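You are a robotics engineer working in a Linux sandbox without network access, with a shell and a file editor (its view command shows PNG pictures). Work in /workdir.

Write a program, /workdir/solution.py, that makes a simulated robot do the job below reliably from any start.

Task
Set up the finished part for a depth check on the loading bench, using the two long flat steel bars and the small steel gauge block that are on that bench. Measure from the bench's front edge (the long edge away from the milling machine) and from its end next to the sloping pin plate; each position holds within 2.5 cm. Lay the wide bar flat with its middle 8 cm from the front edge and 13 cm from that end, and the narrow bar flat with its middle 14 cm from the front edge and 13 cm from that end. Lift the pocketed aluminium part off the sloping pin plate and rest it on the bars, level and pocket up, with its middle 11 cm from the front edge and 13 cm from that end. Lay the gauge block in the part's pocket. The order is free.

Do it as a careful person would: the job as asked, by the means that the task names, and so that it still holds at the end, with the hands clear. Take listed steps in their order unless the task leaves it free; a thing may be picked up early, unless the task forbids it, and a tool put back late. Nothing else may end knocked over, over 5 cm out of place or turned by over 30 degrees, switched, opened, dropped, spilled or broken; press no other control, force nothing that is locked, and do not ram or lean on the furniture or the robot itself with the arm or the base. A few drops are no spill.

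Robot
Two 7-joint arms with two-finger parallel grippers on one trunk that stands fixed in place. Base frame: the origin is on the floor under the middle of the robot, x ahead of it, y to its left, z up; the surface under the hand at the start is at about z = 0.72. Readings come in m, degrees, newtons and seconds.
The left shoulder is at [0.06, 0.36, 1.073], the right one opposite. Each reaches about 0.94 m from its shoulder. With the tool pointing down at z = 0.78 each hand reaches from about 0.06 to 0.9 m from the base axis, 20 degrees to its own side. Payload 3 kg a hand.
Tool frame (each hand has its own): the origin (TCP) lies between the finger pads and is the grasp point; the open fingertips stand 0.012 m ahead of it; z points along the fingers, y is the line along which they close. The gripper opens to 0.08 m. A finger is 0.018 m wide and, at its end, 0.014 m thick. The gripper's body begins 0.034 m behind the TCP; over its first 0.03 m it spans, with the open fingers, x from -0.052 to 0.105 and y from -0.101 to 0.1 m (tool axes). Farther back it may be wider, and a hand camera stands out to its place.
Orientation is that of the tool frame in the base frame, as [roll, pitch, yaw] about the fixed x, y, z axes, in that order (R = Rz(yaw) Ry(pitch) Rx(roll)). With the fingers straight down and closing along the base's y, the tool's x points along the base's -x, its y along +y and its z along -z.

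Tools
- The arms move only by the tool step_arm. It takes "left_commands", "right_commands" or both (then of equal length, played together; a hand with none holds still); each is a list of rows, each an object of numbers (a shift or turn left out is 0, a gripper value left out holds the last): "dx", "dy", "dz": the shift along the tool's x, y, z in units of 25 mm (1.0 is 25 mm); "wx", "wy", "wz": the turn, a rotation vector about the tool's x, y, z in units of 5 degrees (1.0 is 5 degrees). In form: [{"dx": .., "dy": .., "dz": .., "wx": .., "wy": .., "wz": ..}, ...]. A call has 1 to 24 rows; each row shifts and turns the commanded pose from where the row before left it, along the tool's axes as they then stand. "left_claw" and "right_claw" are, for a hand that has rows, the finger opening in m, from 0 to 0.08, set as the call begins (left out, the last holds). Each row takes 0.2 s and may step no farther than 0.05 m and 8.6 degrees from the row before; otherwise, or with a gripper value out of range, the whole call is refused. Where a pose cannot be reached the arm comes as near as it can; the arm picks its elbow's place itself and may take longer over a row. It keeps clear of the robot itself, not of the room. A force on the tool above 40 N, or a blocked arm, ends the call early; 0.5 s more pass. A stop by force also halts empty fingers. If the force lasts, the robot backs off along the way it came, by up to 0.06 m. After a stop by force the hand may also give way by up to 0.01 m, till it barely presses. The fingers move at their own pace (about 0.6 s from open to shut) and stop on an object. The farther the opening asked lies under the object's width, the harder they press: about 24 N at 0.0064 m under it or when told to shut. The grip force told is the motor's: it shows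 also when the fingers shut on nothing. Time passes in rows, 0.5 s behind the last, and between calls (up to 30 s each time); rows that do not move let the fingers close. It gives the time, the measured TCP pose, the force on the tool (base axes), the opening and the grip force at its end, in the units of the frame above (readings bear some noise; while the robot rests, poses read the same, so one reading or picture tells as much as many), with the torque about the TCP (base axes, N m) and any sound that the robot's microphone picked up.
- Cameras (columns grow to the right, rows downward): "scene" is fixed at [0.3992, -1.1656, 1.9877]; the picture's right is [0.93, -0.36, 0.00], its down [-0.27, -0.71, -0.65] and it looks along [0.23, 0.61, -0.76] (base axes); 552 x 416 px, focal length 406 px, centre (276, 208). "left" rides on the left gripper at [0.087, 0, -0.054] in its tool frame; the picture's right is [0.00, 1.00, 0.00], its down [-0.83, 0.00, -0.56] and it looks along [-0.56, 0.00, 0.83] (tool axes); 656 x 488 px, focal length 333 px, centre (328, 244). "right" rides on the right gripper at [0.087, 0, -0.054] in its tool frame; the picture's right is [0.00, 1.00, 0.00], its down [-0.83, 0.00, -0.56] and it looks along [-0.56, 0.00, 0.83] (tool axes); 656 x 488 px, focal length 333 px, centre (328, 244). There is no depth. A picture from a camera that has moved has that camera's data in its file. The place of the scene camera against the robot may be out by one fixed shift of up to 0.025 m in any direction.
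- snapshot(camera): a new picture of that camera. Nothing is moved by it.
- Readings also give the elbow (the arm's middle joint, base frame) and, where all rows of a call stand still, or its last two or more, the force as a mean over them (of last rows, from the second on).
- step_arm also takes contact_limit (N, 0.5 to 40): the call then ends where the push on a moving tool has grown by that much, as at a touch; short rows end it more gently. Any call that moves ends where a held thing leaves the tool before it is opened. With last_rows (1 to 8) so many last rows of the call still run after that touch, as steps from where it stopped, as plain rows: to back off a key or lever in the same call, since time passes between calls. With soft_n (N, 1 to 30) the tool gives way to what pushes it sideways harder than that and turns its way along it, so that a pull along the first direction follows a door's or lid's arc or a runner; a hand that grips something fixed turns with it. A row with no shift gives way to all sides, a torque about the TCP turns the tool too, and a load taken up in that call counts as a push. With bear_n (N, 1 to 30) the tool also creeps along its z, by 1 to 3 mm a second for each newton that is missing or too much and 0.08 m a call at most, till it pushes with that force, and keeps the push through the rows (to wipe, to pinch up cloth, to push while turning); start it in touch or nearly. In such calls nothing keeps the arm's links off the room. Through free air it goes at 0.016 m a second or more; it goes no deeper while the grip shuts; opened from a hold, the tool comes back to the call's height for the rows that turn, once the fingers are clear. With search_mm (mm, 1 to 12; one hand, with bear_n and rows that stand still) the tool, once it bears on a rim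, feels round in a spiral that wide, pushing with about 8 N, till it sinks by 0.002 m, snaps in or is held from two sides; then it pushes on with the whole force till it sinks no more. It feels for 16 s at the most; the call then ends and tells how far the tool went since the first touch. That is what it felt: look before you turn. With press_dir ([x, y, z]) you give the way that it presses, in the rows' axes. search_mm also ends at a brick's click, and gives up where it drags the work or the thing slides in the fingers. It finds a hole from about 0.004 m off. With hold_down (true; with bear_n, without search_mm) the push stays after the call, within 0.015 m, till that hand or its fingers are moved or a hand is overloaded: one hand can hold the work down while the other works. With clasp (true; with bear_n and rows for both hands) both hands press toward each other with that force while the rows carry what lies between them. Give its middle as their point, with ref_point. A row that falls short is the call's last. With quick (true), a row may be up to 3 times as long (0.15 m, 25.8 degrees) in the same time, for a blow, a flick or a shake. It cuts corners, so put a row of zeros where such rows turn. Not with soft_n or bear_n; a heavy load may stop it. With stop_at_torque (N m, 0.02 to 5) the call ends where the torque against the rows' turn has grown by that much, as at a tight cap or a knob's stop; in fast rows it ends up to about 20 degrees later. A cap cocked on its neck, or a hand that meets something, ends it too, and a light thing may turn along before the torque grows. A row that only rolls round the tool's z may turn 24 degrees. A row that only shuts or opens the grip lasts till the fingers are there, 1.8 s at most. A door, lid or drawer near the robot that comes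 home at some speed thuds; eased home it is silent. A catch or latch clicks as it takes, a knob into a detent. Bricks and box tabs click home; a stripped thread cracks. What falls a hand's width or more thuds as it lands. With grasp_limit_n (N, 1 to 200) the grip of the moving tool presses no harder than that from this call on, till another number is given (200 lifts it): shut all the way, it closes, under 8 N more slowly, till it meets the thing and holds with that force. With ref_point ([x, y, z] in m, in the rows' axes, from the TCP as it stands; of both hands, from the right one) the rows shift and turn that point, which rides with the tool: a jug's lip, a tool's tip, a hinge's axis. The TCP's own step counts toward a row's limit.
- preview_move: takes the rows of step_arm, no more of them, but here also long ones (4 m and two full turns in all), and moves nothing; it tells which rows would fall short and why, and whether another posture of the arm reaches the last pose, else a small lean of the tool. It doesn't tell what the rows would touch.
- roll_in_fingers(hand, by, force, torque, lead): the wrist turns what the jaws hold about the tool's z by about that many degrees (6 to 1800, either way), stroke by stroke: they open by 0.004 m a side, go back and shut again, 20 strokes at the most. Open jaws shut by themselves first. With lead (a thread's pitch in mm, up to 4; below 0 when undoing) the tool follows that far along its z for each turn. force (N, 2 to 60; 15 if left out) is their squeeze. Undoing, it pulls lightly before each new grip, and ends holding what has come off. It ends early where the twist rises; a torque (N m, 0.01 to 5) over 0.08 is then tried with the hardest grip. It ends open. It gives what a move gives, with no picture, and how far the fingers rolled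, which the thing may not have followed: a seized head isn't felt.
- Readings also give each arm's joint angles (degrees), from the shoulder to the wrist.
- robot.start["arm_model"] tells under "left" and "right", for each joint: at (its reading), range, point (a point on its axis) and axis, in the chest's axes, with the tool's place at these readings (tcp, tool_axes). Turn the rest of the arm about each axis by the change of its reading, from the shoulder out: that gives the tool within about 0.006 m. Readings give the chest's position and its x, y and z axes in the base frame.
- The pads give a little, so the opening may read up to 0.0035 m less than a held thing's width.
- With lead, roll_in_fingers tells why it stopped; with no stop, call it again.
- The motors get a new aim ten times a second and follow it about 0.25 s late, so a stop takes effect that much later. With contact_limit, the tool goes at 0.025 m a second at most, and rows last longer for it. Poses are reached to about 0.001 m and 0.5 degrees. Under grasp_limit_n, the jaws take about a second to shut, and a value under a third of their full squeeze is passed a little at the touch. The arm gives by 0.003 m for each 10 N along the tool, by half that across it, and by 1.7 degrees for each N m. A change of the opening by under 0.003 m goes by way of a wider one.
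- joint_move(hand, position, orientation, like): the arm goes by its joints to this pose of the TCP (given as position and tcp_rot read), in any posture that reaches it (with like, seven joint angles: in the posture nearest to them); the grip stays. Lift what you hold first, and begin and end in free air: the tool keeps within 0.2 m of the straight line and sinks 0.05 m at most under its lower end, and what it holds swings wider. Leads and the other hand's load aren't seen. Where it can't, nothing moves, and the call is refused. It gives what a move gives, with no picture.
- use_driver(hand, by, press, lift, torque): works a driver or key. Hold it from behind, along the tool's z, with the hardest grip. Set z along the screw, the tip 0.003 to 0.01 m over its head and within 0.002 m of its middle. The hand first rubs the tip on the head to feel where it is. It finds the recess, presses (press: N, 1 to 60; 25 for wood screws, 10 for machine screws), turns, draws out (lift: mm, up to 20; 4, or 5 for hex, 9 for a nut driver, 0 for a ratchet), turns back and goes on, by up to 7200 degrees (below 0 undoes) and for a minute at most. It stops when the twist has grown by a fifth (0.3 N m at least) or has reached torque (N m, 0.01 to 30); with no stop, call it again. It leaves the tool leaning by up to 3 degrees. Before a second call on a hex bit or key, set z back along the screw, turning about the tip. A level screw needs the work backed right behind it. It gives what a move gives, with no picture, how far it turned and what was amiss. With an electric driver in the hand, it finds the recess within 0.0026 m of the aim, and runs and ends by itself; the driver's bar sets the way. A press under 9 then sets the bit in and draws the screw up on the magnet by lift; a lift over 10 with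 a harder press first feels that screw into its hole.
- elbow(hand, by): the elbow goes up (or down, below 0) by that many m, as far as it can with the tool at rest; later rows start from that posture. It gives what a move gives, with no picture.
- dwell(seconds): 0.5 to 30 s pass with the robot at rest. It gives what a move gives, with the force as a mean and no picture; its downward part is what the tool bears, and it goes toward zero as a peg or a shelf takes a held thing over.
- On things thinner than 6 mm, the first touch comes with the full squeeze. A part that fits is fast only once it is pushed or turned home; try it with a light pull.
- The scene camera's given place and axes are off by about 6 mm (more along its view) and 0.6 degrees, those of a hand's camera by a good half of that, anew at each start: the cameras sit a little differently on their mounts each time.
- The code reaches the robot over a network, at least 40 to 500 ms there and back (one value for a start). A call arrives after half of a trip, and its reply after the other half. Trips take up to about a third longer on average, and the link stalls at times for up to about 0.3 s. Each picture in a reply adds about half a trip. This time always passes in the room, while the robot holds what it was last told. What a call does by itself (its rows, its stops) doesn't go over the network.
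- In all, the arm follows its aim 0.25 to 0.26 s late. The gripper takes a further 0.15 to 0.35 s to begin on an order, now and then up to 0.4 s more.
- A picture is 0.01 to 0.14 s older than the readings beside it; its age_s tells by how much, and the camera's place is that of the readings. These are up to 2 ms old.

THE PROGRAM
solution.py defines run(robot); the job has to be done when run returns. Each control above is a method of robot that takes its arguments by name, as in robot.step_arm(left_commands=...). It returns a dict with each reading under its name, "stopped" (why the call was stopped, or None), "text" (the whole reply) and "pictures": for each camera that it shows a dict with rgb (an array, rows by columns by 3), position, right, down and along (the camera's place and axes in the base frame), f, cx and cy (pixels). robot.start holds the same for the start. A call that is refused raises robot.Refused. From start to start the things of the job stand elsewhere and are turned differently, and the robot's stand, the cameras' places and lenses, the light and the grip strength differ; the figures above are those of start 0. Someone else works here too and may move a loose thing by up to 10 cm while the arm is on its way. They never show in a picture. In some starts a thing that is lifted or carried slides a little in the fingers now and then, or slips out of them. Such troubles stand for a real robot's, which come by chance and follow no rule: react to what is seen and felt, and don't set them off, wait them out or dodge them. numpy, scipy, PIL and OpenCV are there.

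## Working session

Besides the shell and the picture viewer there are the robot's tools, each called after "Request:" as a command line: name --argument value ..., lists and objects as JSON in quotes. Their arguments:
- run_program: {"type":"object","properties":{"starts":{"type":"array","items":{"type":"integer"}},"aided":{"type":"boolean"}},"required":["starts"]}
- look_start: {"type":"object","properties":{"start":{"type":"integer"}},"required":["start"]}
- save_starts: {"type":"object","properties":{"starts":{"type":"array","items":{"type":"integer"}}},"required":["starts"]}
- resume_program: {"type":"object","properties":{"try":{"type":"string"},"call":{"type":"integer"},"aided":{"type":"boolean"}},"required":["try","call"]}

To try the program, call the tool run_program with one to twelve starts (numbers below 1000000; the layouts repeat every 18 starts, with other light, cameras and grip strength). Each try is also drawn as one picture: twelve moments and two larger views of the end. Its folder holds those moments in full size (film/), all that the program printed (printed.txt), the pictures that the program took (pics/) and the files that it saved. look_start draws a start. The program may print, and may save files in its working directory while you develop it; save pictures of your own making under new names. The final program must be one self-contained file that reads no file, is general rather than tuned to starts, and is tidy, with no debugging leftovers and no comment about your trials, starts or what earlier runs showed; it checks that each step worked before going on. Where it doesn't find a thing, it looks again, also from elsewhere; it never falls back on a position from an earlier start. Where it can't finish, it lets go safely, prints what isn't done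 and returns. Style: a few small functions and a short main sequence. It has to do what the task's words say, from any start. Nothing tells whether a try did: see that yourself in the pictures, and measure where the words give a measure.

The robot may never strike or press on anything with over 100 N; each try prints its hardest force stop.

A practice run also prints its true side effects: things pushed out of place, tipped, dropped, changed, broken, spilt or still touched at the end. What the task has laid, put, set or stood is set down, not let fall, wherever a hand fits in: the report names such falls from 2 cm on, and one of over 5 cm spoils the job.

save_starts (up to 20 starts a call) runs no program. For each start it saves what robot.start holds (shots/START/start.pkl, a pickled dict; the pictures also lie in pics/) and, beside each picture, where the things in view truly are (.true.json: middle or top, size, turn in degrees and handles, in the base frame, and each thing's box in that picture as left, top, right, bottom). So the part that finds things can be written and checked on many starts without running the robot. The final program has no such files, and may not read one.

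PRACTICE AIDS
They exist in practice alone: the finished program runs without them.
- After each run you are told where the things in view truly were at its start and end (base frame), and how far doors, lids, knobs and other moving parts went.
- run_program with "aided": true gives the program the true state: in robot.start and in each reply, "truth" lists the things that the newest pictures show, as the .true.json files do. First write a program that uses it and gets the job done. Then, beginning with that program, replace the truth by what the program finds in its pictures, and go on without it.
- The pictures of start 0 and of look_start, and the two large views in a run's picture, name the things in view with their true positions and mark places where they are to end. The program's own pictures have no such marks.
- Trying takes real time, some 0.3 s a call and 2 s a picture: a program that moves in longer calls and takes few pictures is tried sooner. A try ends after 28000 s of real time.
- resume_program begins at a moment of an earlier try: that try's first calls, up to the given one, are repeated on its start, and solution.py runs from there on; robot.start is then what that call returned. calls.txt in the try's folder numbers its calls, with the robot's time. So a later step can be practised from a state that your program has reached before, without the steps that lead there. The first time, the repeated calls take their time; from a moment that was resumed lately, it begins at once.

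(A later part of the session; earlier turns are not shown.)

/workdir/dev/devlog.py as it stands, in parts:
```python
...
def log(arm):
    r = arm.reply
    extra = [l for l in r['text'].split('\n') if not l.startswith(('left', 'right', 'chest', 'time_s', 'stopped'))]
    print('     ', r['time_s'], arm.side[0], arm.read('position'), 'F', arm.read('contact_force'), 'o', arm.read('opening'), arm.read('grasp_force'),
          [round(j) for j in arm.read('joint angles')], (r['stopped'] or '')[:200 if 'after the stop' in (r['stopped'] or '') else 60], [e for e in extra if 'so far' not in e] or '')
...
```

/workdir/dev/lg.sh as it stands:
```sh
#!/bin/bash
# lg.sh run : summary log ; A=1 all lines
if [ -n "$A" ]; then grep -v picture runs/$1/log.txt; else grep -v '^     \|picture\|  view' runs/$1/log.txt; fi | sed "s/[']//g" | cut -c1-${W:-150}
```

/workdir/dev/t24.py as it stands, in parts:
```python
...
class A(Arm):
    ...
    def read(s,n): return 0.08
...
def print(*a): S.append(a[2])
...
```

View /workdir/v/a.png

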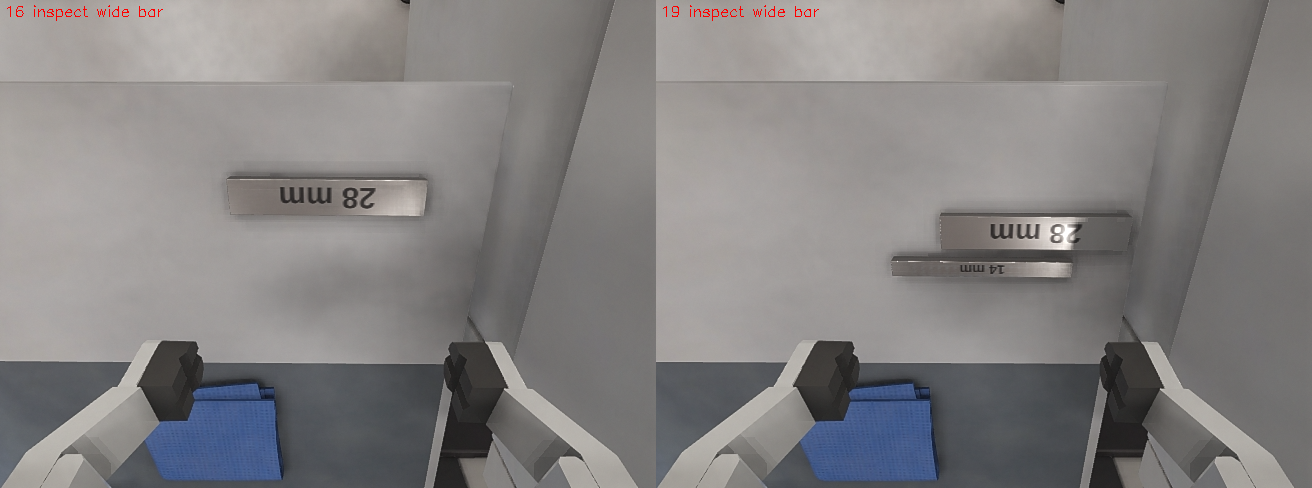

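```bash
cd /workdir; cat > dev/t26.py <<'EOF'
import glob,re
for f in sorted(glob.glob('/workdir/runs/02[37]*/log.txt')+glob.glob('/workdir/runs/01[89]*/log.txt')+glob.glob('/workdir/runs/020*/log.txt')):
    L=open(f).read().split('\n')
    idx=[i for i,l in enumerate(L) if l.startswith('TRANSFER part')]
    if not idx: continue
    i=idx[0]; J=[]
    for l in L[i+1:]:
        if l.startswith(('TRANSFER','Trouble')): break
        m=re.match(r'\s+[\d.]+ l (\[.*?\]) F (\[.*?\]) o ([\d.]+) ([\d.]+) (\[.*?\])',l)
        if m: J.append((eval(m[1]),float(m[4]),eval(m[5])))
    if not J: continue
    H=[j for j in J if j[1]>10]
    if not H: continue
    print(f.split('/')[-2], J[0][2][:4], H[0][2][:4], 'max|j3|',max(abs(j[2][2]) for j in H), 'maxj1',max(j[2][0] for j in H), H[-1][2], H[-1][0], H[0][1])
EOF
python3 dev/t26.py
```

```text
018_start65 [1, -36, 4, 142] [15, -35, -9, 171] max|j3| 9 maxj1 33 [30, 53, 3, 84, -12, 48, -50] [0.6543, 0.0013, 0.7603] 28.8
018_start66 [-2, -37, 0, 143] [16, -36, -24, 170] max|j3| 24 maxj1 16 [16, -46, -21, 168, -21, 48, -77] [0.3827, 0.3711, 1.0143] 36.4
018_start68 [-3, -18, 0, 128] [13, -15, -17, 156] max|j3| 17 maxj1 30 [25, 63, -1, 67, 1, 51, -67] [0.7497, 0.0509, 0.7586] 39.7
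018_start69 [-8, -34, -8, 140] [10, -36, -38, 169] max|j3| 38 maxj1 40 [32, 44, -12, 105, 15, 33, -80] [0.6596, 0.1429, 0.7603] 24.3
018_start70 [-5, -26, -4, 134] [13, -25, -28, 164] max|j3| 28 maxj1 35 [28, 52, -8, 88, 9, 41, -74] [0.7081, 0.1014, 0.7583] 41.2
018_start71 [-1, -36, -1, 142] [17, -36, -24, 170] max|j3| 24 maxj1 43 [34, 48, -7, 94, 9, 38, -68] [0.6588, 0.0443, 0.7604] 24.5
018_start72 [-1, -36, -1, 142] [19, -39, -33, 172] max|j3| 34 maxj1 47 [37, 49, -12, 95, 28, 36, -83] [0.6659, 0.0488, 0.7595] 42.0
018_start74 [-3, -18, 1, 127] [12, -15, -16, 156] max|j3| 16 maxj1 12 [11, -23, -15, 155, -9, 33, -86] [0.4902, 0.3765, 1.0147] 37.8
018_start75 [13, 38, 2, 53] [-4, 22, 14, 111] max|j3| 17 maxj1 34 [34, 72, 13, 50, -14, 55, -89] [0.6597, -0.1659, 0.7643] 43.8
018_start76 [0, -27, 4, 135] [17, -24, -13, 164] max|j3| 13 maxj1 34 [29, 58, 1, 75, -1, 47, -60] [0.7022, 0.0001, 0.7585] 25.0
019_start86 [-3, -18, 1, 128] [12, -15, -16, 156] max|j3| 16 maxj1 29 [25, 64, -1, 64, 1, 52, -66] [0.7543, 0.0474, 0.7583] 37.6
019_start87 [-8, -34, -8, 140] [10, -36, -37, 168] max|j3| 37 maxj1 40 [31, 44, -12, 105, 15, 33, -80] [0.6589, 0.1494, 0.7583] 41.3
019_start88 [-4, -26, -4, 134] [13, -25, -27, 164] max|j3| 27 maxj1 27 [27, 2, -21, 120, -1, 44, -84] [0.6524, 0.3034, 1.0718] 39.7
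020_start56 [-3, -19, 1, 128] [14, -15, -17, 156] max|j3| 17 maxj1 30 [25, 66, -1, 60, 2, 54, -67] [0.7614, 0.0473, 0.7581] 32.6
023_start105 [-8, -34, -8, 140] [10, -36, -38, 169] max|j3| 38 maxj1 33 [31, 44, -12, 105, 16, 33, -81] [0.658, 0.1505, 0.7582] 22.0
023_start111 [23, 39, -16, 53] [12, 22, -3, 111] max|j3| 4 maxj1 41 [41, 72, 0, 50, 0, 54, -94] [0.6591, -0.167, 0.7587] 23.0
023_start2001 [21, 38, -13, 53] [32, 30, -22, 97] max|j3| 23 maxj1 37 [37, 70, 6, 52, -7, 54, -92] [0.67, -0.1542, 0.7728] 43.6
027_start104 [0, -18, -1, 128] [14, -15, -18, 156] max|j3| 18 maxj1 31 [31, 28, -6, 82, -4, 58, -63] [0.7329, 0.0485, 1.0803] 21.9
027_start122 [-1, -19, 0, 128] [14, -15, -17, 156] max|j3| 17 maxj1 26 [25, 64, -2, 63, 2, 53, -67] [0.7557, 0.0482, 0.7582] 27.2
027_start128 [40, -23, -37, 127] [58, -30, -65, 153] max|j3| 111 maxj1 164 [164, -93, -90, 68, -94, 87, -38] [0.7527, 0.0512, 0.8369] 40.3
027_start140 [-2, -18, 1, 128] [13, -15, -16, 157] max|j3| 16 maxj1 25 [25, 65, -1, 63, 2, 53, -66] [0.7574, 0.0496, 0.7576] 27.4
027_start146 [1, -18, -3, 127] [16, -16, -20, 156] max|j3| 20 maxj1 16 [16, -20, -18, 152, -10, 33, -84] [0.505, 0.3713, 1.016] 21.0
```

```bash
cd /workdir; cat dev/t18.py; A=1 W=260 dev/lg.sh 027_start104 | awk '/TRANSFER part/{c++} c==1' | head -30
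```

```text
import glob,re,sys,numpy as np
pat=re.compile(r'\s+([\d.]+) ([rl]) \[(.*?)\] F \[(.*?)\] o ([\d.]+) ([\d.]+)')
n=0
for r in sorted(glob.glob('/workdir/runs/0*')):
    try: L=open(r+'/log.txt').read().split('\n')
    except: continue
    if int(r[14:17])<int(sys.argv[1]): continue
    idx=[i for i,l in enumerate(L) if l.startswith('TRANSFER')]+[len(L)]
    for a,b in zip(idx,idx[1:]):
        if not L[a].startswith('TRANSFER part'): continue
        S=L[a:b]
        sh=[i for i,l in enumerate(S) if l.startswith('  short')]
        if not sh: continue
        n+=1
        tr=[i for i,l in enumerate(S) if l.startswith('Trouble')]
        if tr and re.search('left the tool|lost its|slipped|held thing',S[tr[0]]):
            M=[pat.match(l) for l in S[sh[0]:tr[0]]]; M=[m for m in M if m]
            after=[l for l in S[tr[0]:] if l.startswith('  inspect part')]
            print(r[14:],M[-1][2],'from z %.2f'%eval(M[0][3])[2],'calls',len(M),'t %.1f'%(float(M[-1][1])-float(M[1][1])),'at',M[-1][3],'|',after[0][14:55] if after else '', '|',L[-2][:20])
print(n)
TRANSFER part [ 0.11  -0.13   0.035]
      168.3 r [0.3795, -0.5846, 1.2416] F [1.0, -0.1, 0.1] o 0.0795 0.0 [-1, -34, -24, 123, -13, 89, 5]  
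      170.2 r [0.3391, -0.6586, 1.2813] F [0.1, 0.1, 0.2] o 0.0795 0.1 [-4, -31, -30, 113, -15, 94, -2]  
  view left 15 0 [-0.143  0.195  0.225]
      173.6 l [0.4752, 0.3733, 1.1298] F [0.3, -0.5, 0.0] o 0.0799 0.0 [0, -18, -1, 128, -1, 82, -1]  
      174.5 l [0.4746, 0.3746, 1.1158] F [0.0, -0.3, 0.1] o 0.0799 0.1 [0, -18, -1, 129, -1, 80, -1]  
  inspect part 0.55 e0 0 -1 y-1 t14/14 [((0.21), e-14 11 29 y-0 t4/14)]
  grasp 26.5 left 0.0235 [0.    0.036 0.002] [ -0. -14.   0.] [0.311, -47.487, 0.682, -20.894]
      178.6 l [0.4738, 0.3741, 1.1304] F [0.1, -0.1, -0.1] o 0.0401 0.1 [0, -18, -1, 128, -1, 82, -1]  
      183.7 l [0.4864, 0.3728, 1.1307] F [0.6, -0.1, 0.3] o 0.0401 0.1 [14, -32, -14, 144, -10, 54, -85]  
      185.2 l [0.4858, 0.3743, 1.0131] F [-1.0, 0.9, -1.1] o 0.0401 0.0 [14, -23, -17, 156, -10, 33, -85]  
  near 0.45 0.003 e-1 0 1 y-1 t14/14
      186.6 l [0.4866, 0.3719, 1.0145] F [-0.8, -0.2, 0.0] o 0.0401 0.0 [14, -23, -16, 156, -11, 33, -84]  
      191.0 l [0.4983, 0.3727, 0.9693] F [-0.4, 0.6, -0.5] o 0.0401 0.1 [15, -15, -18, 156, -10, 25, -85] stopped in row 18 (left hand): the force on the tool changed 
  short -0.0009
      191.9 l [0.4984, 0.3726, 0.9704] F [0.4, -0.7, 0.3] o 0.0401 0.0 [15, -15, -18, 156, -10, 25, -85]  
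      194.2 l [0.498, 0.3725, 0.9702] F [-2.7, -0.7, -0.4] o 0.0238 21.9 [14, -15, -18, 156, -10, 25, -85]  
      195.2 l [0.4979, 0.3725, 0.9702] F [-0.8, -0.6, 0.5] o 0.0238 21.5 [14, -15, -18, 156, -10, 25, -85]  
      196.5 l [0.497, 0.3738, 1.0151] F [-0.6, -0.4, -6.8] o 0.0238 21.9 [14, -22, -17, 154, -10, 33, -86]  
      200.1 l [0.6946, 0.2981, 1.0632] F [-0.5, 0.2, -6.5] o 0.0238 22.0 [20, 9, -14, 112, 1, 45, -85]  
      202.9 l [0.7329, 0.0485, 1.0803] F [0.2, -0.7, 0.2] o 0.0 17.5 [31, 28, -6, 82, -4, 58, -63] stopped in row 11 (left hand): the held thing left the tool; [heard: thud]
Trouble: the left arm stopped: stopped in row 11 (left hand): the held thing left the tool; the commanded pose is now the measured one
      204.9 l [0.7329, 0.0493, 1.0786] F [-0.5, -0.9, -0.4] o 0.0 17.1 [31, 28, -6, 82, -4, 58, -63]  [heard: thud]
      207.2 l [0.7329, 0.0494, 1.0786] F [-0.1, 0.6, -0.1] o 0.0081 0.1 [31, 28, -6, 82, -4, 58, -63]  
      208.9 l [0.7326, 0.0494, 1.1295] F [-0.5, -0.3, -0.2] o 0.0801 0.0 [30, 27, -6, 76, -4, 65, -64]  
      214.4 l [0.3454, 0.6496, 1.278] F [-0.3, 0.0, 0.9] o 0.0801 0.0 [-4, -31, -29, 114, -14, 94, -3]  
      215.6 l [0.3402, 0.6598, 1.2807] F [0.6, 0.0, -0.4] o 0.0801 0.0 [-5, -30, -30, 113, -14, 94, -3]  
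  view right 23 0 [ 0.09 -0.13  0.01]
      221.3 r [0.6486, -0.0245, 0.9406] F [0.2, 0.1, 1.4] o 0.0795 0.1 [26, 32, 4, 93, -1, 59, 34]  
      223.2 r [0.6839, 0.0492, 0.9003] F [0.0, 0.7, -0.3] o 0.0795 0.0 [29, 49, 5, 70, -2, 65, 34]  
```

```bash
cd /workdir; python3 dev/t18.py 1 | cut -c1-200; A=1 W=200 dev/lg.sh 027_start122 | awk '/TRANSFER part/{c++} c==1' | head -30
```

```text
009_start40 r from z 0.97 calls 5 t 6.7 at 0.6571, 0.1684, 1.0721 |  [((0.56), (0.57), 'e-2 -0 2 y0 t16/16'), | Not done: the gauge 
009_start49 r from z 0.97 calls 4 t 3.4 at 0.3977, 0.3319, 1.0349 |  [((0.47), (0.47), 'e8 2 -7 y1 t14/14'),  | Not done: the part i
014_start53 r from z 0.97 calls 6 t 9.0 at 0.6204, 0.1046, 1.0789 |  [((0.19), 'e-202 4 5 y2 t9/0'), ((0.16), | Done: the part rests
015_start48 r from z 0.97 calls 3 t 1.9 at 0.3737, 0.3757, 1.0092 |  [((0.37), 'e-3 -1 -2 y0 t14/14'), ((0.34 | Not done: the part i
015_start54 r from z 0.97 calls 3 t 1.6 at 0.3765, 0.3723, 1.0112 |  [((0.38), 'e-3 -3 -0 y1 t14/14'), ((0.38 | Done: the part rests
015_start54 r from z 0.97 calls 7 t 12.3 at 0.6494, 0.0305, 0.8522 |  [((0.37), 'e-1 -4 -0 y1 t6/7'), ((0.37), | Done: the part rests
015_start55 r from z 0.97 calls 4 t 4.6 at 0.5228, 0.2577, 1.0633 |  [((0.43), 'e1 -2 2 y0 t14/14'), ((0.42), | Done: the part rests
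015_start56 l from z 0.97 calls 6 t 13.9 at 0.763, 0.0495, 0.7948 |  [((0.47), 'e2 -2 3 y-0 t0/0'), ((0.47),  | Done: the part rests
015_start60 r from z 0.97 calls 3 t 1.2 at 0.3301, 0.3182, 1.0121 |  [((0.42), 'e1 -4 -13 y-1 t4/5'), ((0.41) | Done: the part rests
018_start66 l from z 0.97 calls 3 t 1.1 at 0.3827, 0.3711, 1.0143 |  0.38 e-1 -2 -2 y0 t14/14 [((0.19), 'e-24 | Done: the part rests
018_start66 r from z 0.97 calls 4 t 5.4 at 0.5933, 0.2917, 1.0654 |  0.44 e-2 -3 -0 y-0 t14/14 [((0.22), 'e-3 | Done: the part rests
018_start74 l from z 0.97 calls 3 t 1.3 at 0.4902, 0.3765, 1.0147 |  0.38 e5 2 -2 y-0 t14/14 [((0.14), 'e-9 1 | Done: the part rests
019_start79 r from z 0.97 calls 3 t 1.2 at 0.3224, 0.3248, 1.0108 |  0.41 e-6 1 -1 y0 t14/14 [((0.22), 'e-23  | Done: the part rests
019_start79 r from z 0.97 calls 3 t 1.2 at 0.3331, 0.3073, 1.0173 |  0.36 e-7 2 -2 y0 t14/14 [((0.17), 'e-19  | Done: the part rests
019_start79 r from z 0.97 calls 3 t 1.2 at 0.3322, 0.3198, 1.016 |  0.3 e-7 2 -1 y0 t14/14 [((0.22), 'e-21 1 | Done: the part rests
019_start79 r from z 0.97 calls 4 t 2.4 at 0.3317, 0.3322, 1.0104 |  0.31 e-6 1 -2 y0 t14/14 [((0.18), 'e-20  | Done: the part rests
019_start79 r from z 0.97 calls 3 t 1.8 at 0.3184, 0.3077, 1.0074 |  0.28 e-6 1 -2 y0 t14/14 [((0.21), 'e-24  | Done: the part rests
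019_start79 r from z 0.97 calls 4 t 2.1 at 0.3206, 0.3061, 1.0093 |  0.28 e-7 2 -1 y0 t14/14 [((0.2), 'e-24 1 | Done: the part rests
019_start79 r from z 0.97 calls 3 t 1.2 at 0.3296, 0.302, 1.0139 |  0.3 e-7 1 -0 y0 t14/14 [((0.15), 'e-21 - | Done: the part rests
019_start79 r from z 0.97 calls 3 t 1.3 at 0.3219, 0.32, 1.0046 |  0.29 e-6 0 -2 y-0 t14/14 [((0.17), 'e-23 | Done: the part rests
019_start79 r from z 0.97 calls 3 t 1.5 at 0.3183, 0.3354, 1.0099 |  0.29 e-7 0 -2 y0 t14/14 [((0.19), 'e-23  | Done: the part rests
019_start79 r from z 0.97 calls 3 t 1.8 at 0.3205, 0.3032, 1.0091 |  0.29 e-7 1 -2 y0 t14/14 [((0.19), 'e-23  | Done: the part rests
019_start79 r from z 0.97 calls 3 t 1.2 at 0.3242, 0.3166, 1.0078 |  0.28 e-7 1 -1 y-0 t14/14 [((0.18), 'e-23 | Done: the part rests
019_start81 r from z 0.97 calls 3 t 1.3 at 0.3359, 0.322, 1.0168 |  0.41 e-4 -1 -0 y-0 t14/14 [((0.15), 'e-1 | Done: the part rests
019_start81 r from z 0.97 calls 3 t 2.0 at 0.326, 0.3039, 1.0106 |  0.33 e-5 -0 -0 y0 t14/14 [((0.18), 'e-21 | Done: the part rests
019_start81 r from z 0.97 calls 5 t 8.9 at 0.5344, 0.1553, 1.0642 |  0.4 e-4 -1 -1 y0 t15/16 [((0.19), 'e114  | Done: the part rests
019_start83 r from z 0.97 calls 3 t 1.2 at 0.3888, 0.3252, 1.0172 |  0.4 e2 3 -1 y-0 t14/14 [((0.17), 'e-14 1 | Done: the part rests
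019_start88 l from z 0.97 calls 5 t 6.6 at 0.6524, 0.3034, 1.0718 |  0.19 e214 -65 81 y-66 t14/15 [((0.18), ' | Done: the part rests
023_start114 r from z 0.97 calls 4 t 1.9 at 0.3482, 0.3235, 1.0165 |  0.48 e0 1 -1 y-1 t14/14 [((0.2), 'e-11 9 | Done: the set-up is 
023_start114 r from z 0.97 calls 4 t 2.0 at 0.3475, 0.3391, 1.0144 |  0.4 e0 1 -1 y0 t14/14 [((0.21), 'e-11 9  | Done: the set-up is 
023_start115 r from z 0.97 calls 4 t 2.5 at 0.3477, 0.3236, 1.015 |  0.49 e1 1 -1 y-0 t14/14 [((0.17), 'e-9 9 | Done: the set-up is 
027_start104 l from z 0.97 calls 6 t 8.7 at 0.7329, 0.0485, 1.0803 |  0.15 e491 120 697 y-56 t0/0 [((0.13), 'e | Not done; not in pla
027_start146 l from z 0.97 calls 5 t 3.3 at 0.505, 0.3713, 1.016 |  0.46 e1 1 -1 y-0 t14/14 [((0.19), 'e-9 1 | Done: the set-up is 
027_start4003 r from z 0.97 calls 5 t 5.1 at 0.5309, 0.2529, 1.0625 |  0.47 e-2 -1 -1 y-0 t4/3 [((0.22), 'e5 -2 | Done: the set-up is 
027_start4003 l from z 1.00 calls 5 t 3.8 at 0.4756, 0.2494, 1.0488 |  0.42 e-1 -1 -1 y0 t14/14 [((0.13), 'e150 | Done: the set-up is 
139
TRANSFER part [ 0.11  -0.13   0.035]
      307.9 r [0.3809, -0.5861, 1.24] F [-0.1, -0.5, -0.2] o 0.0799 0.1 [-14, -31, -16, 123, -8, 88, 0]  
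      310.1 r [0.3401, -0.6599, 1.2799] F [-0.2, 0.3, 0.0] o 0.0799 0.0 [-17, -27, -22, 113, -10, 93, -7]  
  view left 15 0 [-0.145  0.195  0.224]
      314.0 l [0.4737, 0.3737, 1.1301] F [-0.3, -0.2, 0.2] o 0.0799 0.1 [-1, -19, 0, 128, 0, 82, -2]  
      315.2 l [0.4752, 0.3734, 1.1162] F [-0.6, 0.5, 0.5] o 0.0799 0.2 [-1, -18, 0, 129, 0, 80, -2]  
  inspect part 0.57 e-0 1 -1 y-0 t14/14 [((0.22), e-14 8 27 y1 t7/14)]
  grasp 24.6 left 0.0235 [0.    0.036 0.002] [ -0. -14.   0.] [0.311, -47.221, 0.683, -21.043]
      320.5 l [0.4754, 0.3736, 1.1297] F [1.1, -1.3, -1.1] o 0.0397 0.0 [-1, -18, 0, 127, 0, 82, -2]  
      325.9 l [0.485, 0.3732, 1.1303] F [-0.3, 0.6, -0.8] o 0.0397 0.0 [13, -33, -13, 145, -9, 53, -85]  
      327.7 l [0.4857, 0.3744, 1.0128] F [-0.3, -0.3, 0.3] o 0.0397 0.1 [13, -23, -16, 156, -10, 33, -85]  
  near 0.49 0.002 e-1 1 1 y-0 t14/14
      329.9 l [0.4868, 0.374, 1.0132] F [-1.1, -0.2, -0.2] o 0.0397 0.1 [13, -23, -16, 156, -10, 33, -85]  
      334.5 l [0.4981, 0.3733, 0.9691] F [-0.5, -0.7, 0.2] o 0.0397 0.3 [14, -15, -17, 156, -8, 24, -86] stopped in row 18 (left hand): the force on the tool changed 
  short -0.0007
      335.7 l [0.4981, 0.3732, 0.9703] F [0.0, -0.4, -0.6] o 0.0397 0.1 [14, -15, -17, 156, -8, 25, -86]  
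      338.3 l [0.4977, 0.3732, 0.9701] F [-1.4, -0.2, -0.8] o 0.024 27.2 [14, -15, -17, 156, -8, 24, -86]  
      339.5 l [0.4977, 0.3732, 0.9701] F [-1.3, 1.8, -1.1] o 0.024 27.5 [14, -15, -17, 156, -8, 24, -86]  
      341.1 l [0.4959, 0.3737, 1.0141] F [-0.5, -0.3, -5.8] o 0.024 26.8 [13, -22, -16, 154, -10, 33, -85]  
      344.8 l [0.6966, 0.2979, 1.0646] F [-0.3, 0.7, -6.6] o 0.024 26.9 [18, 10, -13, 112, 1, 45, -86]  
      349.6 l [0.754, 0.0464, 0.7925] F [-0.3, -0.7, -5.7] o 0.024 26.8 [26, 60, -2, 66, 2, 54, -67]  
      350.8 l [0.7551, 0.0473, 0.7923] F [0.6, 0.3, -6.1] o 0.024 26.8 [26, 60, -2, 66, 2, 54, -67]  
      354.4 l [0.7557, 0.0483, 0.7582] F [-0.6, -0.9, -4.5] o 0.024 27.4 [25, 64, -2, 63, 2, 53, -67] stopped in row 14 (left hand): the force on the tool changed 
  short 0.0012
      356.6 l [0.7557, 0.0482, 0.7582] F [-0.3, 0.1, -5.8] o 0.024 26.6 [25, 64, -2, 63, 2, 53, -67]  
      359.6 l [0.7548, 0.0485, 0.7582] F [0.2, 0.0, -0.1] o 0.0317 0.1 [25, 64, -2, 64, 2, 52, -67]  
      361.1 l [0.7542, 0.0485, 0.8031] F [0.6, 0.4, 0.2] o 0.0317 0.1 [25, 59, -2, 67, 2, 55, -67]  
      364.2 l [0.753, 0.0476, 1.1309] F [1.0, -0.6, -0.9] o 0.0798 0.1 [24, 43, 0, 47, 0, 86, -66]  
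      370.0 l [0.346, 0.6491, 1.2761] F [0.7, 0.4, -0.1] o 0.0798 0.2 [-8, -30, -27, 114, -13, 93, -4]  
      371.4 l [0.3391, 0.66, 1.2785] F [-1.0, 0.0, 0.0] o 0.0798 0.0 [-9, -30, -27, 114, -13, 93, -4]  
```

```bash
cd /workdir; W=120 dev/lg.sh 027_start104 | grep -n 'TRANSFER\|Trouble\|nearer\|Not done' | head -80; grep -c picture runs/027_start104/log.txt; for r in runs/02[37]*; do echo $r $(grep -c picture $r/log.txt) $(grep -c Trouble $r/log.txt); done
```

```text
15:TRANSFER wide bar [ 0.08 -0.13  0.01]
22:TRANSFER narrow bar [ 0.14 -0.13  0.01]
30:TRANSFER part [ 0.11  -0.13   0.035]
35:Trouble: the left arm stopped: stopped in row 11 (left hand): the held thing left the tool; the commanded pose is now th
72:TRANSFER part [ 0.11  -0.13   0.035]
78:Trouble: no hand reached the part and its goal
90:TRANSFER part [ 0.11  -0.13   0.035]
101:Trouble: no hand reached the part and its goal
113:TRANSFER part [ 0.11  -0.13   0.035]
125:Trouble: no hand reached the part and its goal
137:TRANSFER part [ 0.11  -0.13   0.035]
149:  nearer right 36 [-0.142 -0.039  0.   ]
150:Trouble: no hand reached the part and its goal
184:TRANSFER part [ 0.11  -0.13   0.035]
196:Trouble: no hand reached the part and its goal
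232:TRANSFER part [ 0.11  -0.13   0.035]
244:Trouble: no hand reached the part and its goal
256:TRANSFER part [ 0.11  -0.13   0.035]
268:Trouble: no hand reached the part and its goal
303:TRANSFER part [ 0.11  -0.13   0.035]
317:Trouble: the part was not found
352:Not done; not in place: part, gauge block.
314
runs/023_start1000 33 2
runs/023_start104 218 32
runs/023_start105 36 2
runs/023_start111 27 1
runs/023_start114 36 2
runs/023_start115 49 5
runs/023_start117 24 0
runs/023_start2001 24 0
runs/023_start4003 33 2
runs/023_start6005 24 0
runs/027_start100 24 0
runs/027_start104 314 9
runs/027_start115 39 3
runs/027_start122 36 2
runs/027_start128 112 4
runs/027_start133 29 1
runs/027_start136 24 0
runs/027_start140 32 1
runs/027_start146 42 3
runs/027_start4003 47 5
```

```bash
cd /workdir; cat dev/ed.py; W=150 dev/lg.sh 023_start104 | grep 'TRANSFER\|Trouble\|nearer\|Not done' | head -20; cat dev/chk.py
```

```text
def sub(s,old,new):
    assert s.count(old)==1,(s.count(old),old)
    return s.replace(old,new)
def between(s,a,b,new):
    i=s.index(a); j=s.index(b,i); return s[:i]+new+s[j:]
TRANSFER wide bar [ 0.08 -0.13  0.01]
Trouble: the wide bar has moved
TRANSFER wide bar [ 0.08 -0.13  0.01]
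Trouble: no hand reaches the wide bar and its goal
TRANSFER wide bar [ 0.08 -0.13  0.01]
Trouble: no hand reaches the wide bar and its goal
TRANSFER wide bar [ 0.08 -0.13  0.01]
Trouble: no hand reaches the wide bar and its goal
TRANSFER wide bar [ 0.08 -0.13  0.01]
Trouble: no hand reaches the wide bar and its goal
TRANSFER wide bar [ 0.08 -0.13  0.01]
Trouble: no hand reaches the wide bar and its goal
TRANSFER wide bar [ 0.08 -0.13  0.01]
Trouble: no hand reaches the wide bar and its goal
TRANSFER wide bar [ 0.08 -0.13  0.01]
Trouble: no hand reaches the wide bar and its goal
TRANSFER wide bar [ 0.08 -0.13  0.01]
Trouble: no hand reaches the wide bar and its goal
TRANSFER wide bar [ 0.08 -0.13  0.01]
Trouble: no hand reaches the wide bar and its goal
# chk.py RUNPREFIX : short summary of each run's log
import sys,glob,re
for r in sorted(glob.glob(f'/workdir/runs/{sys.argv[1]}*')):
    L=open(r+'/log.txt').read().split('\n')
    t=[l for l in L if l.startswith('     ')][-1].split()[0]
    print(r[14:],t+'s',[l.strip()[6:] for l in L if l.startswith('  bench')],'arms',''.join(l.split()[2][0] for l in L if l.startswith('  grasp')),'unwinds',sum('unwind' in l for l in L),'previews',sum('preview' in l for l in L),'surveys',sum(l.startswith('  survey') for l in L))
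```

```bash
cd /workdir; A=1 W=160 dev/lg.sh 027_start128 | grep ' l \[' | sed 's/F \[.*\] o/o/' | cut -c1-110 | head -80; cat dev/exp.sh; cat dev/x_slide.py
```

```text
      4.8 l [0.3385, 0.6614, 1.2813] o 0.0801 0.1 [-17, -28, -22, 113, -10, 93, -7]  
      22.2 l [0.4853, 0.3774, 1.2606] o 0.0801 0.1 [-1, -15, -1, 106, -1, 101, -2]  
      23.2 l [0.4826, 0.3804, 1.2631] o 0.0801 0.0 [-1, -16, -1, 106, -1, 102, -2]  
      28.9 l [0.4738, 0.3758, 1.1304] o 0.0801 0.1 [-1, -18, -1, 128, -1, 82, -2]  
      29.9 l [0.4738, 0.3751, 1.1153] o 0.0801 0.1 [-1, -18, -1, 129, 0, 80, -1]  
      33.4 l [0.4739, 0.3747, 1.1305] o 0.0801 0.0 [-1, -18, -1, 127, 0, 82, -1]  
      36.6 l [0.3408, 0.6596, 1.2802] o 0.0801 0.1 [-18, -27, -21, 113, -10, 92, -8]  
      382.7 l [0.7195, 0.1323, 1.1312] o 0.0441 0.0 [6, 28, 18, 72, -9, 81, 113]  
      385.7 l [0.7215, 0.1247, 0.8163] o 0.0441 0.1 [15, 46, 5, 90, -5, 45, 112] stopped in row 12 (left hand)
      387.6 l [0.722, 0.1267, 0.8759] o 0.0441 0.1 [15, 40, 5, 90, -4, 50, 112]  [the left wrist leant on some
      390.2 l [0.7208, 0.1269, 1.1318] o 0.0799 0.1 [16, 28, 5, 71, -2, 81, 110]  
      395.6 l [0.34, 0.66, 1.2784] o 0.0799 0.1 [-5, -31, -30, 113, -15, 94, -2]  
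      510.7 l [0.7174, 0.1117, 1.1296] o 0.044 0.1 [14, 29, 10, 70, -4, 82, 112]  
      513.9 l [0.7165, 0.1103, 0.7797] o 0.044 0.0 [21, 50, 0, 88, 0, 42, 111]  
      515.5 l [0.7198, 0.1122, 0.7796] o 0.044 0.0 [21, 50, 0, 87, 0, 42, 110]  
      518.6 l [0.7197, 0.1116, 0.7422] o 0.044 0.1 [23, 55, -3, 85, 3, 40, 109] stopped in row 12 (left hand):
      520.8 l [0.7193, 0.1127, 0.8513] o 0.0 29.9 [24, 42, -4, 89, 3, 49, 109]  
      521.9 l [0.7113, 0.084, 0.8494] o 0.0 29.9 [26, 43, -4, 89, 3, 48, 111]  
      523.3 l [0.7115, 0.0867, 0.7886] o 0.0 30.2 [26, 49, -4, 87, 4, 43, 111]  
      528.1 l [0.71, 0.0853, 0.7423] o 0.0 30.1 [28, 55, -6, 85, 7, 40, 109] stopped in row 20 (left hand): th
      529.1 l [0.7099, 0.0852, 0.7422] o 0.0 30.3 [28, 55, -6, 85, 7, 40, 109]  
      532.2 l [0.686, 0.0615, 0.7422] o 0.0 30.7 [33, 53, -9, 89, 10, 38, 110]  
      533.4 l [0.6848, 0.0602, 0.7849] o 0.0 30.4 [34, 48, -9, 91, 10, 41, 110]  
      535.8 l [0.685, 0.0602, 0.7851] o 0.0081 0.0 [34, 48, -9, 91, 10, 41, 110]  
      537.6 l [0.6846, 0.0592, 0.8455] o 0.0081 0.0 [35, 41, -10, 93, 9, 46, 111]  
      540.5 l [0.6867, 0.0607, 1.1291] o 0.08 0.1 [35, 26, -13, 74, 5, 80, 113]  
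      546.1 l [0.3383, 0.6596, 1.2837] o 0.08 0.1 [21, -42, -43, 111, -28, 101, 11]  
      547.1 l [0.3411, 0.6598, 1.2797] o 0.08 0.0 [21, -42, -44, 112, -28, 100, 10]  
      713.0 l [0.4751, 0.3714, 1.1303] o 0.08 0.0 [40, -23, -37, 127, -12, 84, 10]  
      714.1 l [0.474, 0.3739, 1.1162] o 0.08 0.1 [40, -24, -37, 129, -13, 81, 10]  
      718.9 l [0.4737, 0.374, 1.1296] o 0.04 0.0 [40, -24, -36, 128, -13, 83, 10]  
      724.1 l [0.4875, 0.3747, 1.1299] o 0.04 0.2 [52, -46, -45, 142, -38, 64, -62]  
      725.7 l [0.4877, 0.3737, 1.0148] o 0.04 0.0 [53, -38, -56, 152, -46, 45, -58]  
      727.3 l [0.4869, 0.3743, 1.0127] o 0.04 0.1 [53, -38, -57, 153, -46, 44, -58]  
      731.9 l [0.4975, 0.3731, 0.969] o 0.04 0.2 [58, -30, -65, 153, -48, 35, -57] stopped in row 18 (left han
      732.9 l [0.4977, 0.3729, 0.97] o 0.04 0.0 [58, -30, -65, 153, -48, 35, -57]  
      735.3 l [0.4974, 0.373, 0.9698] o 0.0238 40.3 [58, -30, -65, 153, -48, 35, -57]  
      736.3 l [0.4972, 0.373, 0.9698] o 0.0238 40.0 [58, -30, -65, 153, -48, 35, -57]  
      737.7 l [0.4981, 0.3742, 1.0148] o 0.0238 39.9 [55, -36, -58, 151, -45, 44, -60]  
      741.4 l [0.6963, 0.3008, 1.0635] o 0.0238 39.9 [123, -24, -111, 110, -32, 51, -64]  
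      745.6 l [0.7514, 0.0496, 0.8425] o 0.0238 39.5 [164, -93, -90, 68, -94, 87, -38]  
      746.6 l [0.7521, 0.051, 0.84] o 0.0238 40.2 [164, -93, -90, 68, -94, 87, -38]  
      747.6 l [0.7527, 0.0512, 0.8369] o 0.0238 40.0 [164, -93, -90, 68, -94, 87, -38]  
      749.6 l [0.7528, 0.0512, 0.8369] o 0.0238 39.8 [164, -93, -90, 68, -94, 87, -38]  
      751.3 l [0.753, 0.0517, 0.8267] o 0.0238 40.4 [164, -93, -91, 67, -94, 86, -38] stopped in row 5 (left h
      753.8 l [0.7528, 0.0515, 0.8267] o 0.0318 0.1 [164, -93, -91, 67, -94, 86, -38]  [the left forearm leant
      755.8 l [0.7518, 0.0511, 0.9612] o 0.0318 0.0 [164, -79, -92, 68, -82, 90, -39]  
      762.0 l [0.3404, 0.6598, 1.2798] o 0.0318 0.1 [-21, -27, -19, 114, -8, 92, -9]  
#!/bin/bash
cd /workdir/dev; cat p0_head.py devlog.py p2_see.py p1_arm.py p3_job.py $1 > ../solution.py
def run(robot):
    import builtins
    arm = Arm.__new__(Arm)
    arm.robot, arm.side, arm.reply, arm.holding, arm.mid_twist = robot, 'right', robot.start, False, 45
    arm.shoulder = np.array([0.06, -0.36, 1.073])
    def slide(x, opening, press):
        arm.play(arm.path([raised(arm.pose, 0.012)], 0.02), opening); arm.grip(opening)
        arm.feel(raised(arm.pose, 0.742 - arm.pose[2, 3]), 0.004)
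        arm.play(arm.path([raised(arm.pose, -press)], 0.02))
        f = arm.read('contact_force')[2]
        stop = arm.play(arm.path([frame(x - arm.pose[0, 3]) @ arm.pose], 0.005))
        if stop: builtins.print(arm.reply['text'][:900])
        return f"{f:.0f}N{'STOP@%.3f' % arm.pose[0, 3] if stop else ''}"
    for opening, press in ((0, 0.0018), (0.004, 0.0018)):
        builtins.print(opening, press, [slide(x, opening, press) for x in (0.522, 0.487) * 10], arm.read('position'))
```

```bash
cd /workdir; cat > dev/t27.py <<'EOF'
import glob,re,numpy as np,collections
R=collections.defaultdict(list)
for f in sorted(glob.glob('/workdir/runs/02[037]*/log.txt')+glob.glob('/workdir/runs/01[89]*/log.txt')):
    for l in open(f):
        m=re.match(r'\s+[\d.]+ ([lr]) (\[.*?\]) F (\[.*?\]) o ([\d.]+) ([\d.]+) (\[.*?\])',l)
        if m:
            p=eval(m[2]); j=eval(m[6])
            if abs(p[0]-0.34)<0.004 and abs(abs(p[1])-0.66)<0.004: R[m[1]].append((f.split('/')[-2],j))
for s in R:
    J=np.array([j for _,j in R[s]])
    print(s,len(J)); print(np.percentile(J[:,0],[0,5,25,50,75,95,100]),np.percentile(J[:,2],[0,5,25,50,75,95,100]))
    print([(n,j[:3]) for n,j in R[s] if abs(j[2])>42 or abs(j[2])<8])
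EOF
python3 dev/t27.py
```

```text
l 343
[-74.  -54.  -19.  -15.   -9.   18.9  37. ] [-47. -43. -28. -23. -21.   5.  20.]
[('019_start79', [-39, -25, -6]), ('019_start79', [-39, -25, -6]), ('019_start79', [-42, -25, -4]), ('019_start79', [-47, -25, 0]), ('019_start79', [-47, -25, 0]), ('019_start79', [-46, -25, -1]), ('019_start79', [-45, -25, -1]), ('019_start79', [-46, -25, -1]), ('019_start79', [-44, -25, -2]), ('019_start79', [-44, -24, -2]), ('019_start79', [-49, -25, 2]), ('019_start79', [-49, -25, 2]), ('019_start79', [-48, -25, 1]), ('019_start79', [-49, -25, 2]), ('019_start79', [-54, -25, 5]), ('019_start79', [-54, -25, 6]), ('019_start79', [-55, -25, 6]), ('019_start79', [-55, -25, 6]), ('019_start79', [-54, -25, 5]), ('019_start79', [-54, -25, 5]), ('027_start104', [18, -39, -43]), ('027_start104', [20, -40, -44]), ('027_start104', [19, -41, -43]), ('027_start104', [19, -41, -43]), ('027_start104', [20, -41, -44]), ('027_start104', [20, -41, -43]), ('027_start104', [23, -43, -44]), ('027_start104', [24, -44, -45]), ('027_start104', [27, -46, -45]), ('027_start104', [28, -47, -46]), ('027_start104', [31, -49, -46]), ('027_start104', [33, -49, -47]), ('027_start104', [36, -53, -46]), ('027_start104', [37, -54, -47]), ('027_start104', [19, -40, -43]), ('027_start104', [30, -48, -46]), ('027_start104', [34, -51, -47]), ('027_start128', [21, -42, -43]), ('027_start128', [21, -42, -44])]
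r 398
[-145.   -136.    -45.    -18.    -10.      9.15   36.  ] [-47.   -38.15 -27.   -21.    -2.   133.   137.  ]
[('018_start65', [36, -52, -47]), ('018_start66', [-49, -25, 1]), ('018_start66', [-41, -25, -4]), ('018_start68', [-144, 53, 133]), ('018_start68', [-144, 52, 133]), ('018_start69', [-49, -25, 1]), ('018_start69', [-144, 52, 133]), ('018_start71', [27, -46, -45]), ('018_start71', [27, -46, -45]), ('018_start75', [-53, -25, 4]), ('019_start79', [-123, 71, 137]), ('019_start79', [-123, 71, 136]), ('019_start79', [-138, 58, 133]), ('019_start79', [-124, 70, 136]), ('019_start79', [-136, 59, 133]), ('019_start79', [-123, -48, 45]), ('019_start79', [-134, -56, 47]), ('019_start79', [-143, 54, 133]), ('019_start79', [-144, 52, 133]), ('019_start79', [-144, 53, 133]), ('019_start79', [-120, -46, 45]), ('019_start79', [-136, -58, 47]), ('019_start79', [-141, -63, 46]), ('019_start79', [-133, -56, 47]), ('019_start79', [-124, 70, 136]), ('019_start79', [-137, 60, 133]), ('019_start79', [-57, -26, 7]), ('019_start79', [-115, -42, 44]), ('019_start79', [-53, -26, 4]), ('019_start79', [-53, -25, 4]), ('019_start79', [-114, -41, 43]), ('019_start79', [-145, 52, 133]), ('019_start79', [-124, 70, 136]), ('019_start79', [-126, 69, 135]), ('019_start79', [-139, 57, 133]), ('019_start79', [-41, -26, -5]), ('019_start79', [-54, -25, 5]), ('019_start79', [-39, -25, -6]), ('019_start79', [-40, -26, -5]), ('019_start79', [-50, -26, 3]), ('019_start81', [-52, -25, 3]), ('019_start81', [-52, -25, 4]), ('019_start81', [-125, 69, 136]), ('019_start81', [-141, 56, 133]), ('019_start81', [-125, 69, 136]), ('019_start81', [-141, 55, 133]), ('019_start81', [-143, 54, 133]), ('019_start81', [-145, 52, 133]), ('019_start83', [-145, 51, 133]), ('019_start83', [-141, 56, 133]), ('019_start85',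 [-38, -25, -6]), ('019_start87', [-53, -26, 4]), ('020_start60', [-47, -25, 0]), ('020_start60', [-51, -25, 3]), ('020_start60', [-144, 53, 133]), ('020_start81', [-38, -25, -7]), ('020_start81', [-47, -25, 0]), ('020_start81', [-50, -25, 2]), ('020_start83', [-50, -26, 2]), ('020_start83', [-48, -25, 0]), ('023_start104', [-44, -25, -2]), ('023_start105', [-48, -25, 1]), ('023_start105', [-45, -25, -2]), ('023_start105', [-37, -25, -7]), ('023_start114', [-39, -25, -6]), ('023_start6005', [30, -49, -46]), ('027_start104', [18, -40, -43]), ('027_start104', [-45, -26, -2]), ('027_start104', [-47, -26, 0]), ('027_start104', [-45, -26, -1]), ('027_start104', [-45, -25, -1]), ('027_start104', [-56, -25, 7]), ('027_start104', [-42, -25, -3]), ('027_start104', [-145, 52, 134]), ('027_start104', [-56, -26, 7]), ('027_start115', [-42, -25, -4]), ('027_start146', [-40, -25, -5]), ('027_start146', [-49, -25, 2]), ('027_start146', [-44, -26, -3]), ('027_start146', [-43, -25, -2]), ('027_start4003', [-40, -25, -6])]
```

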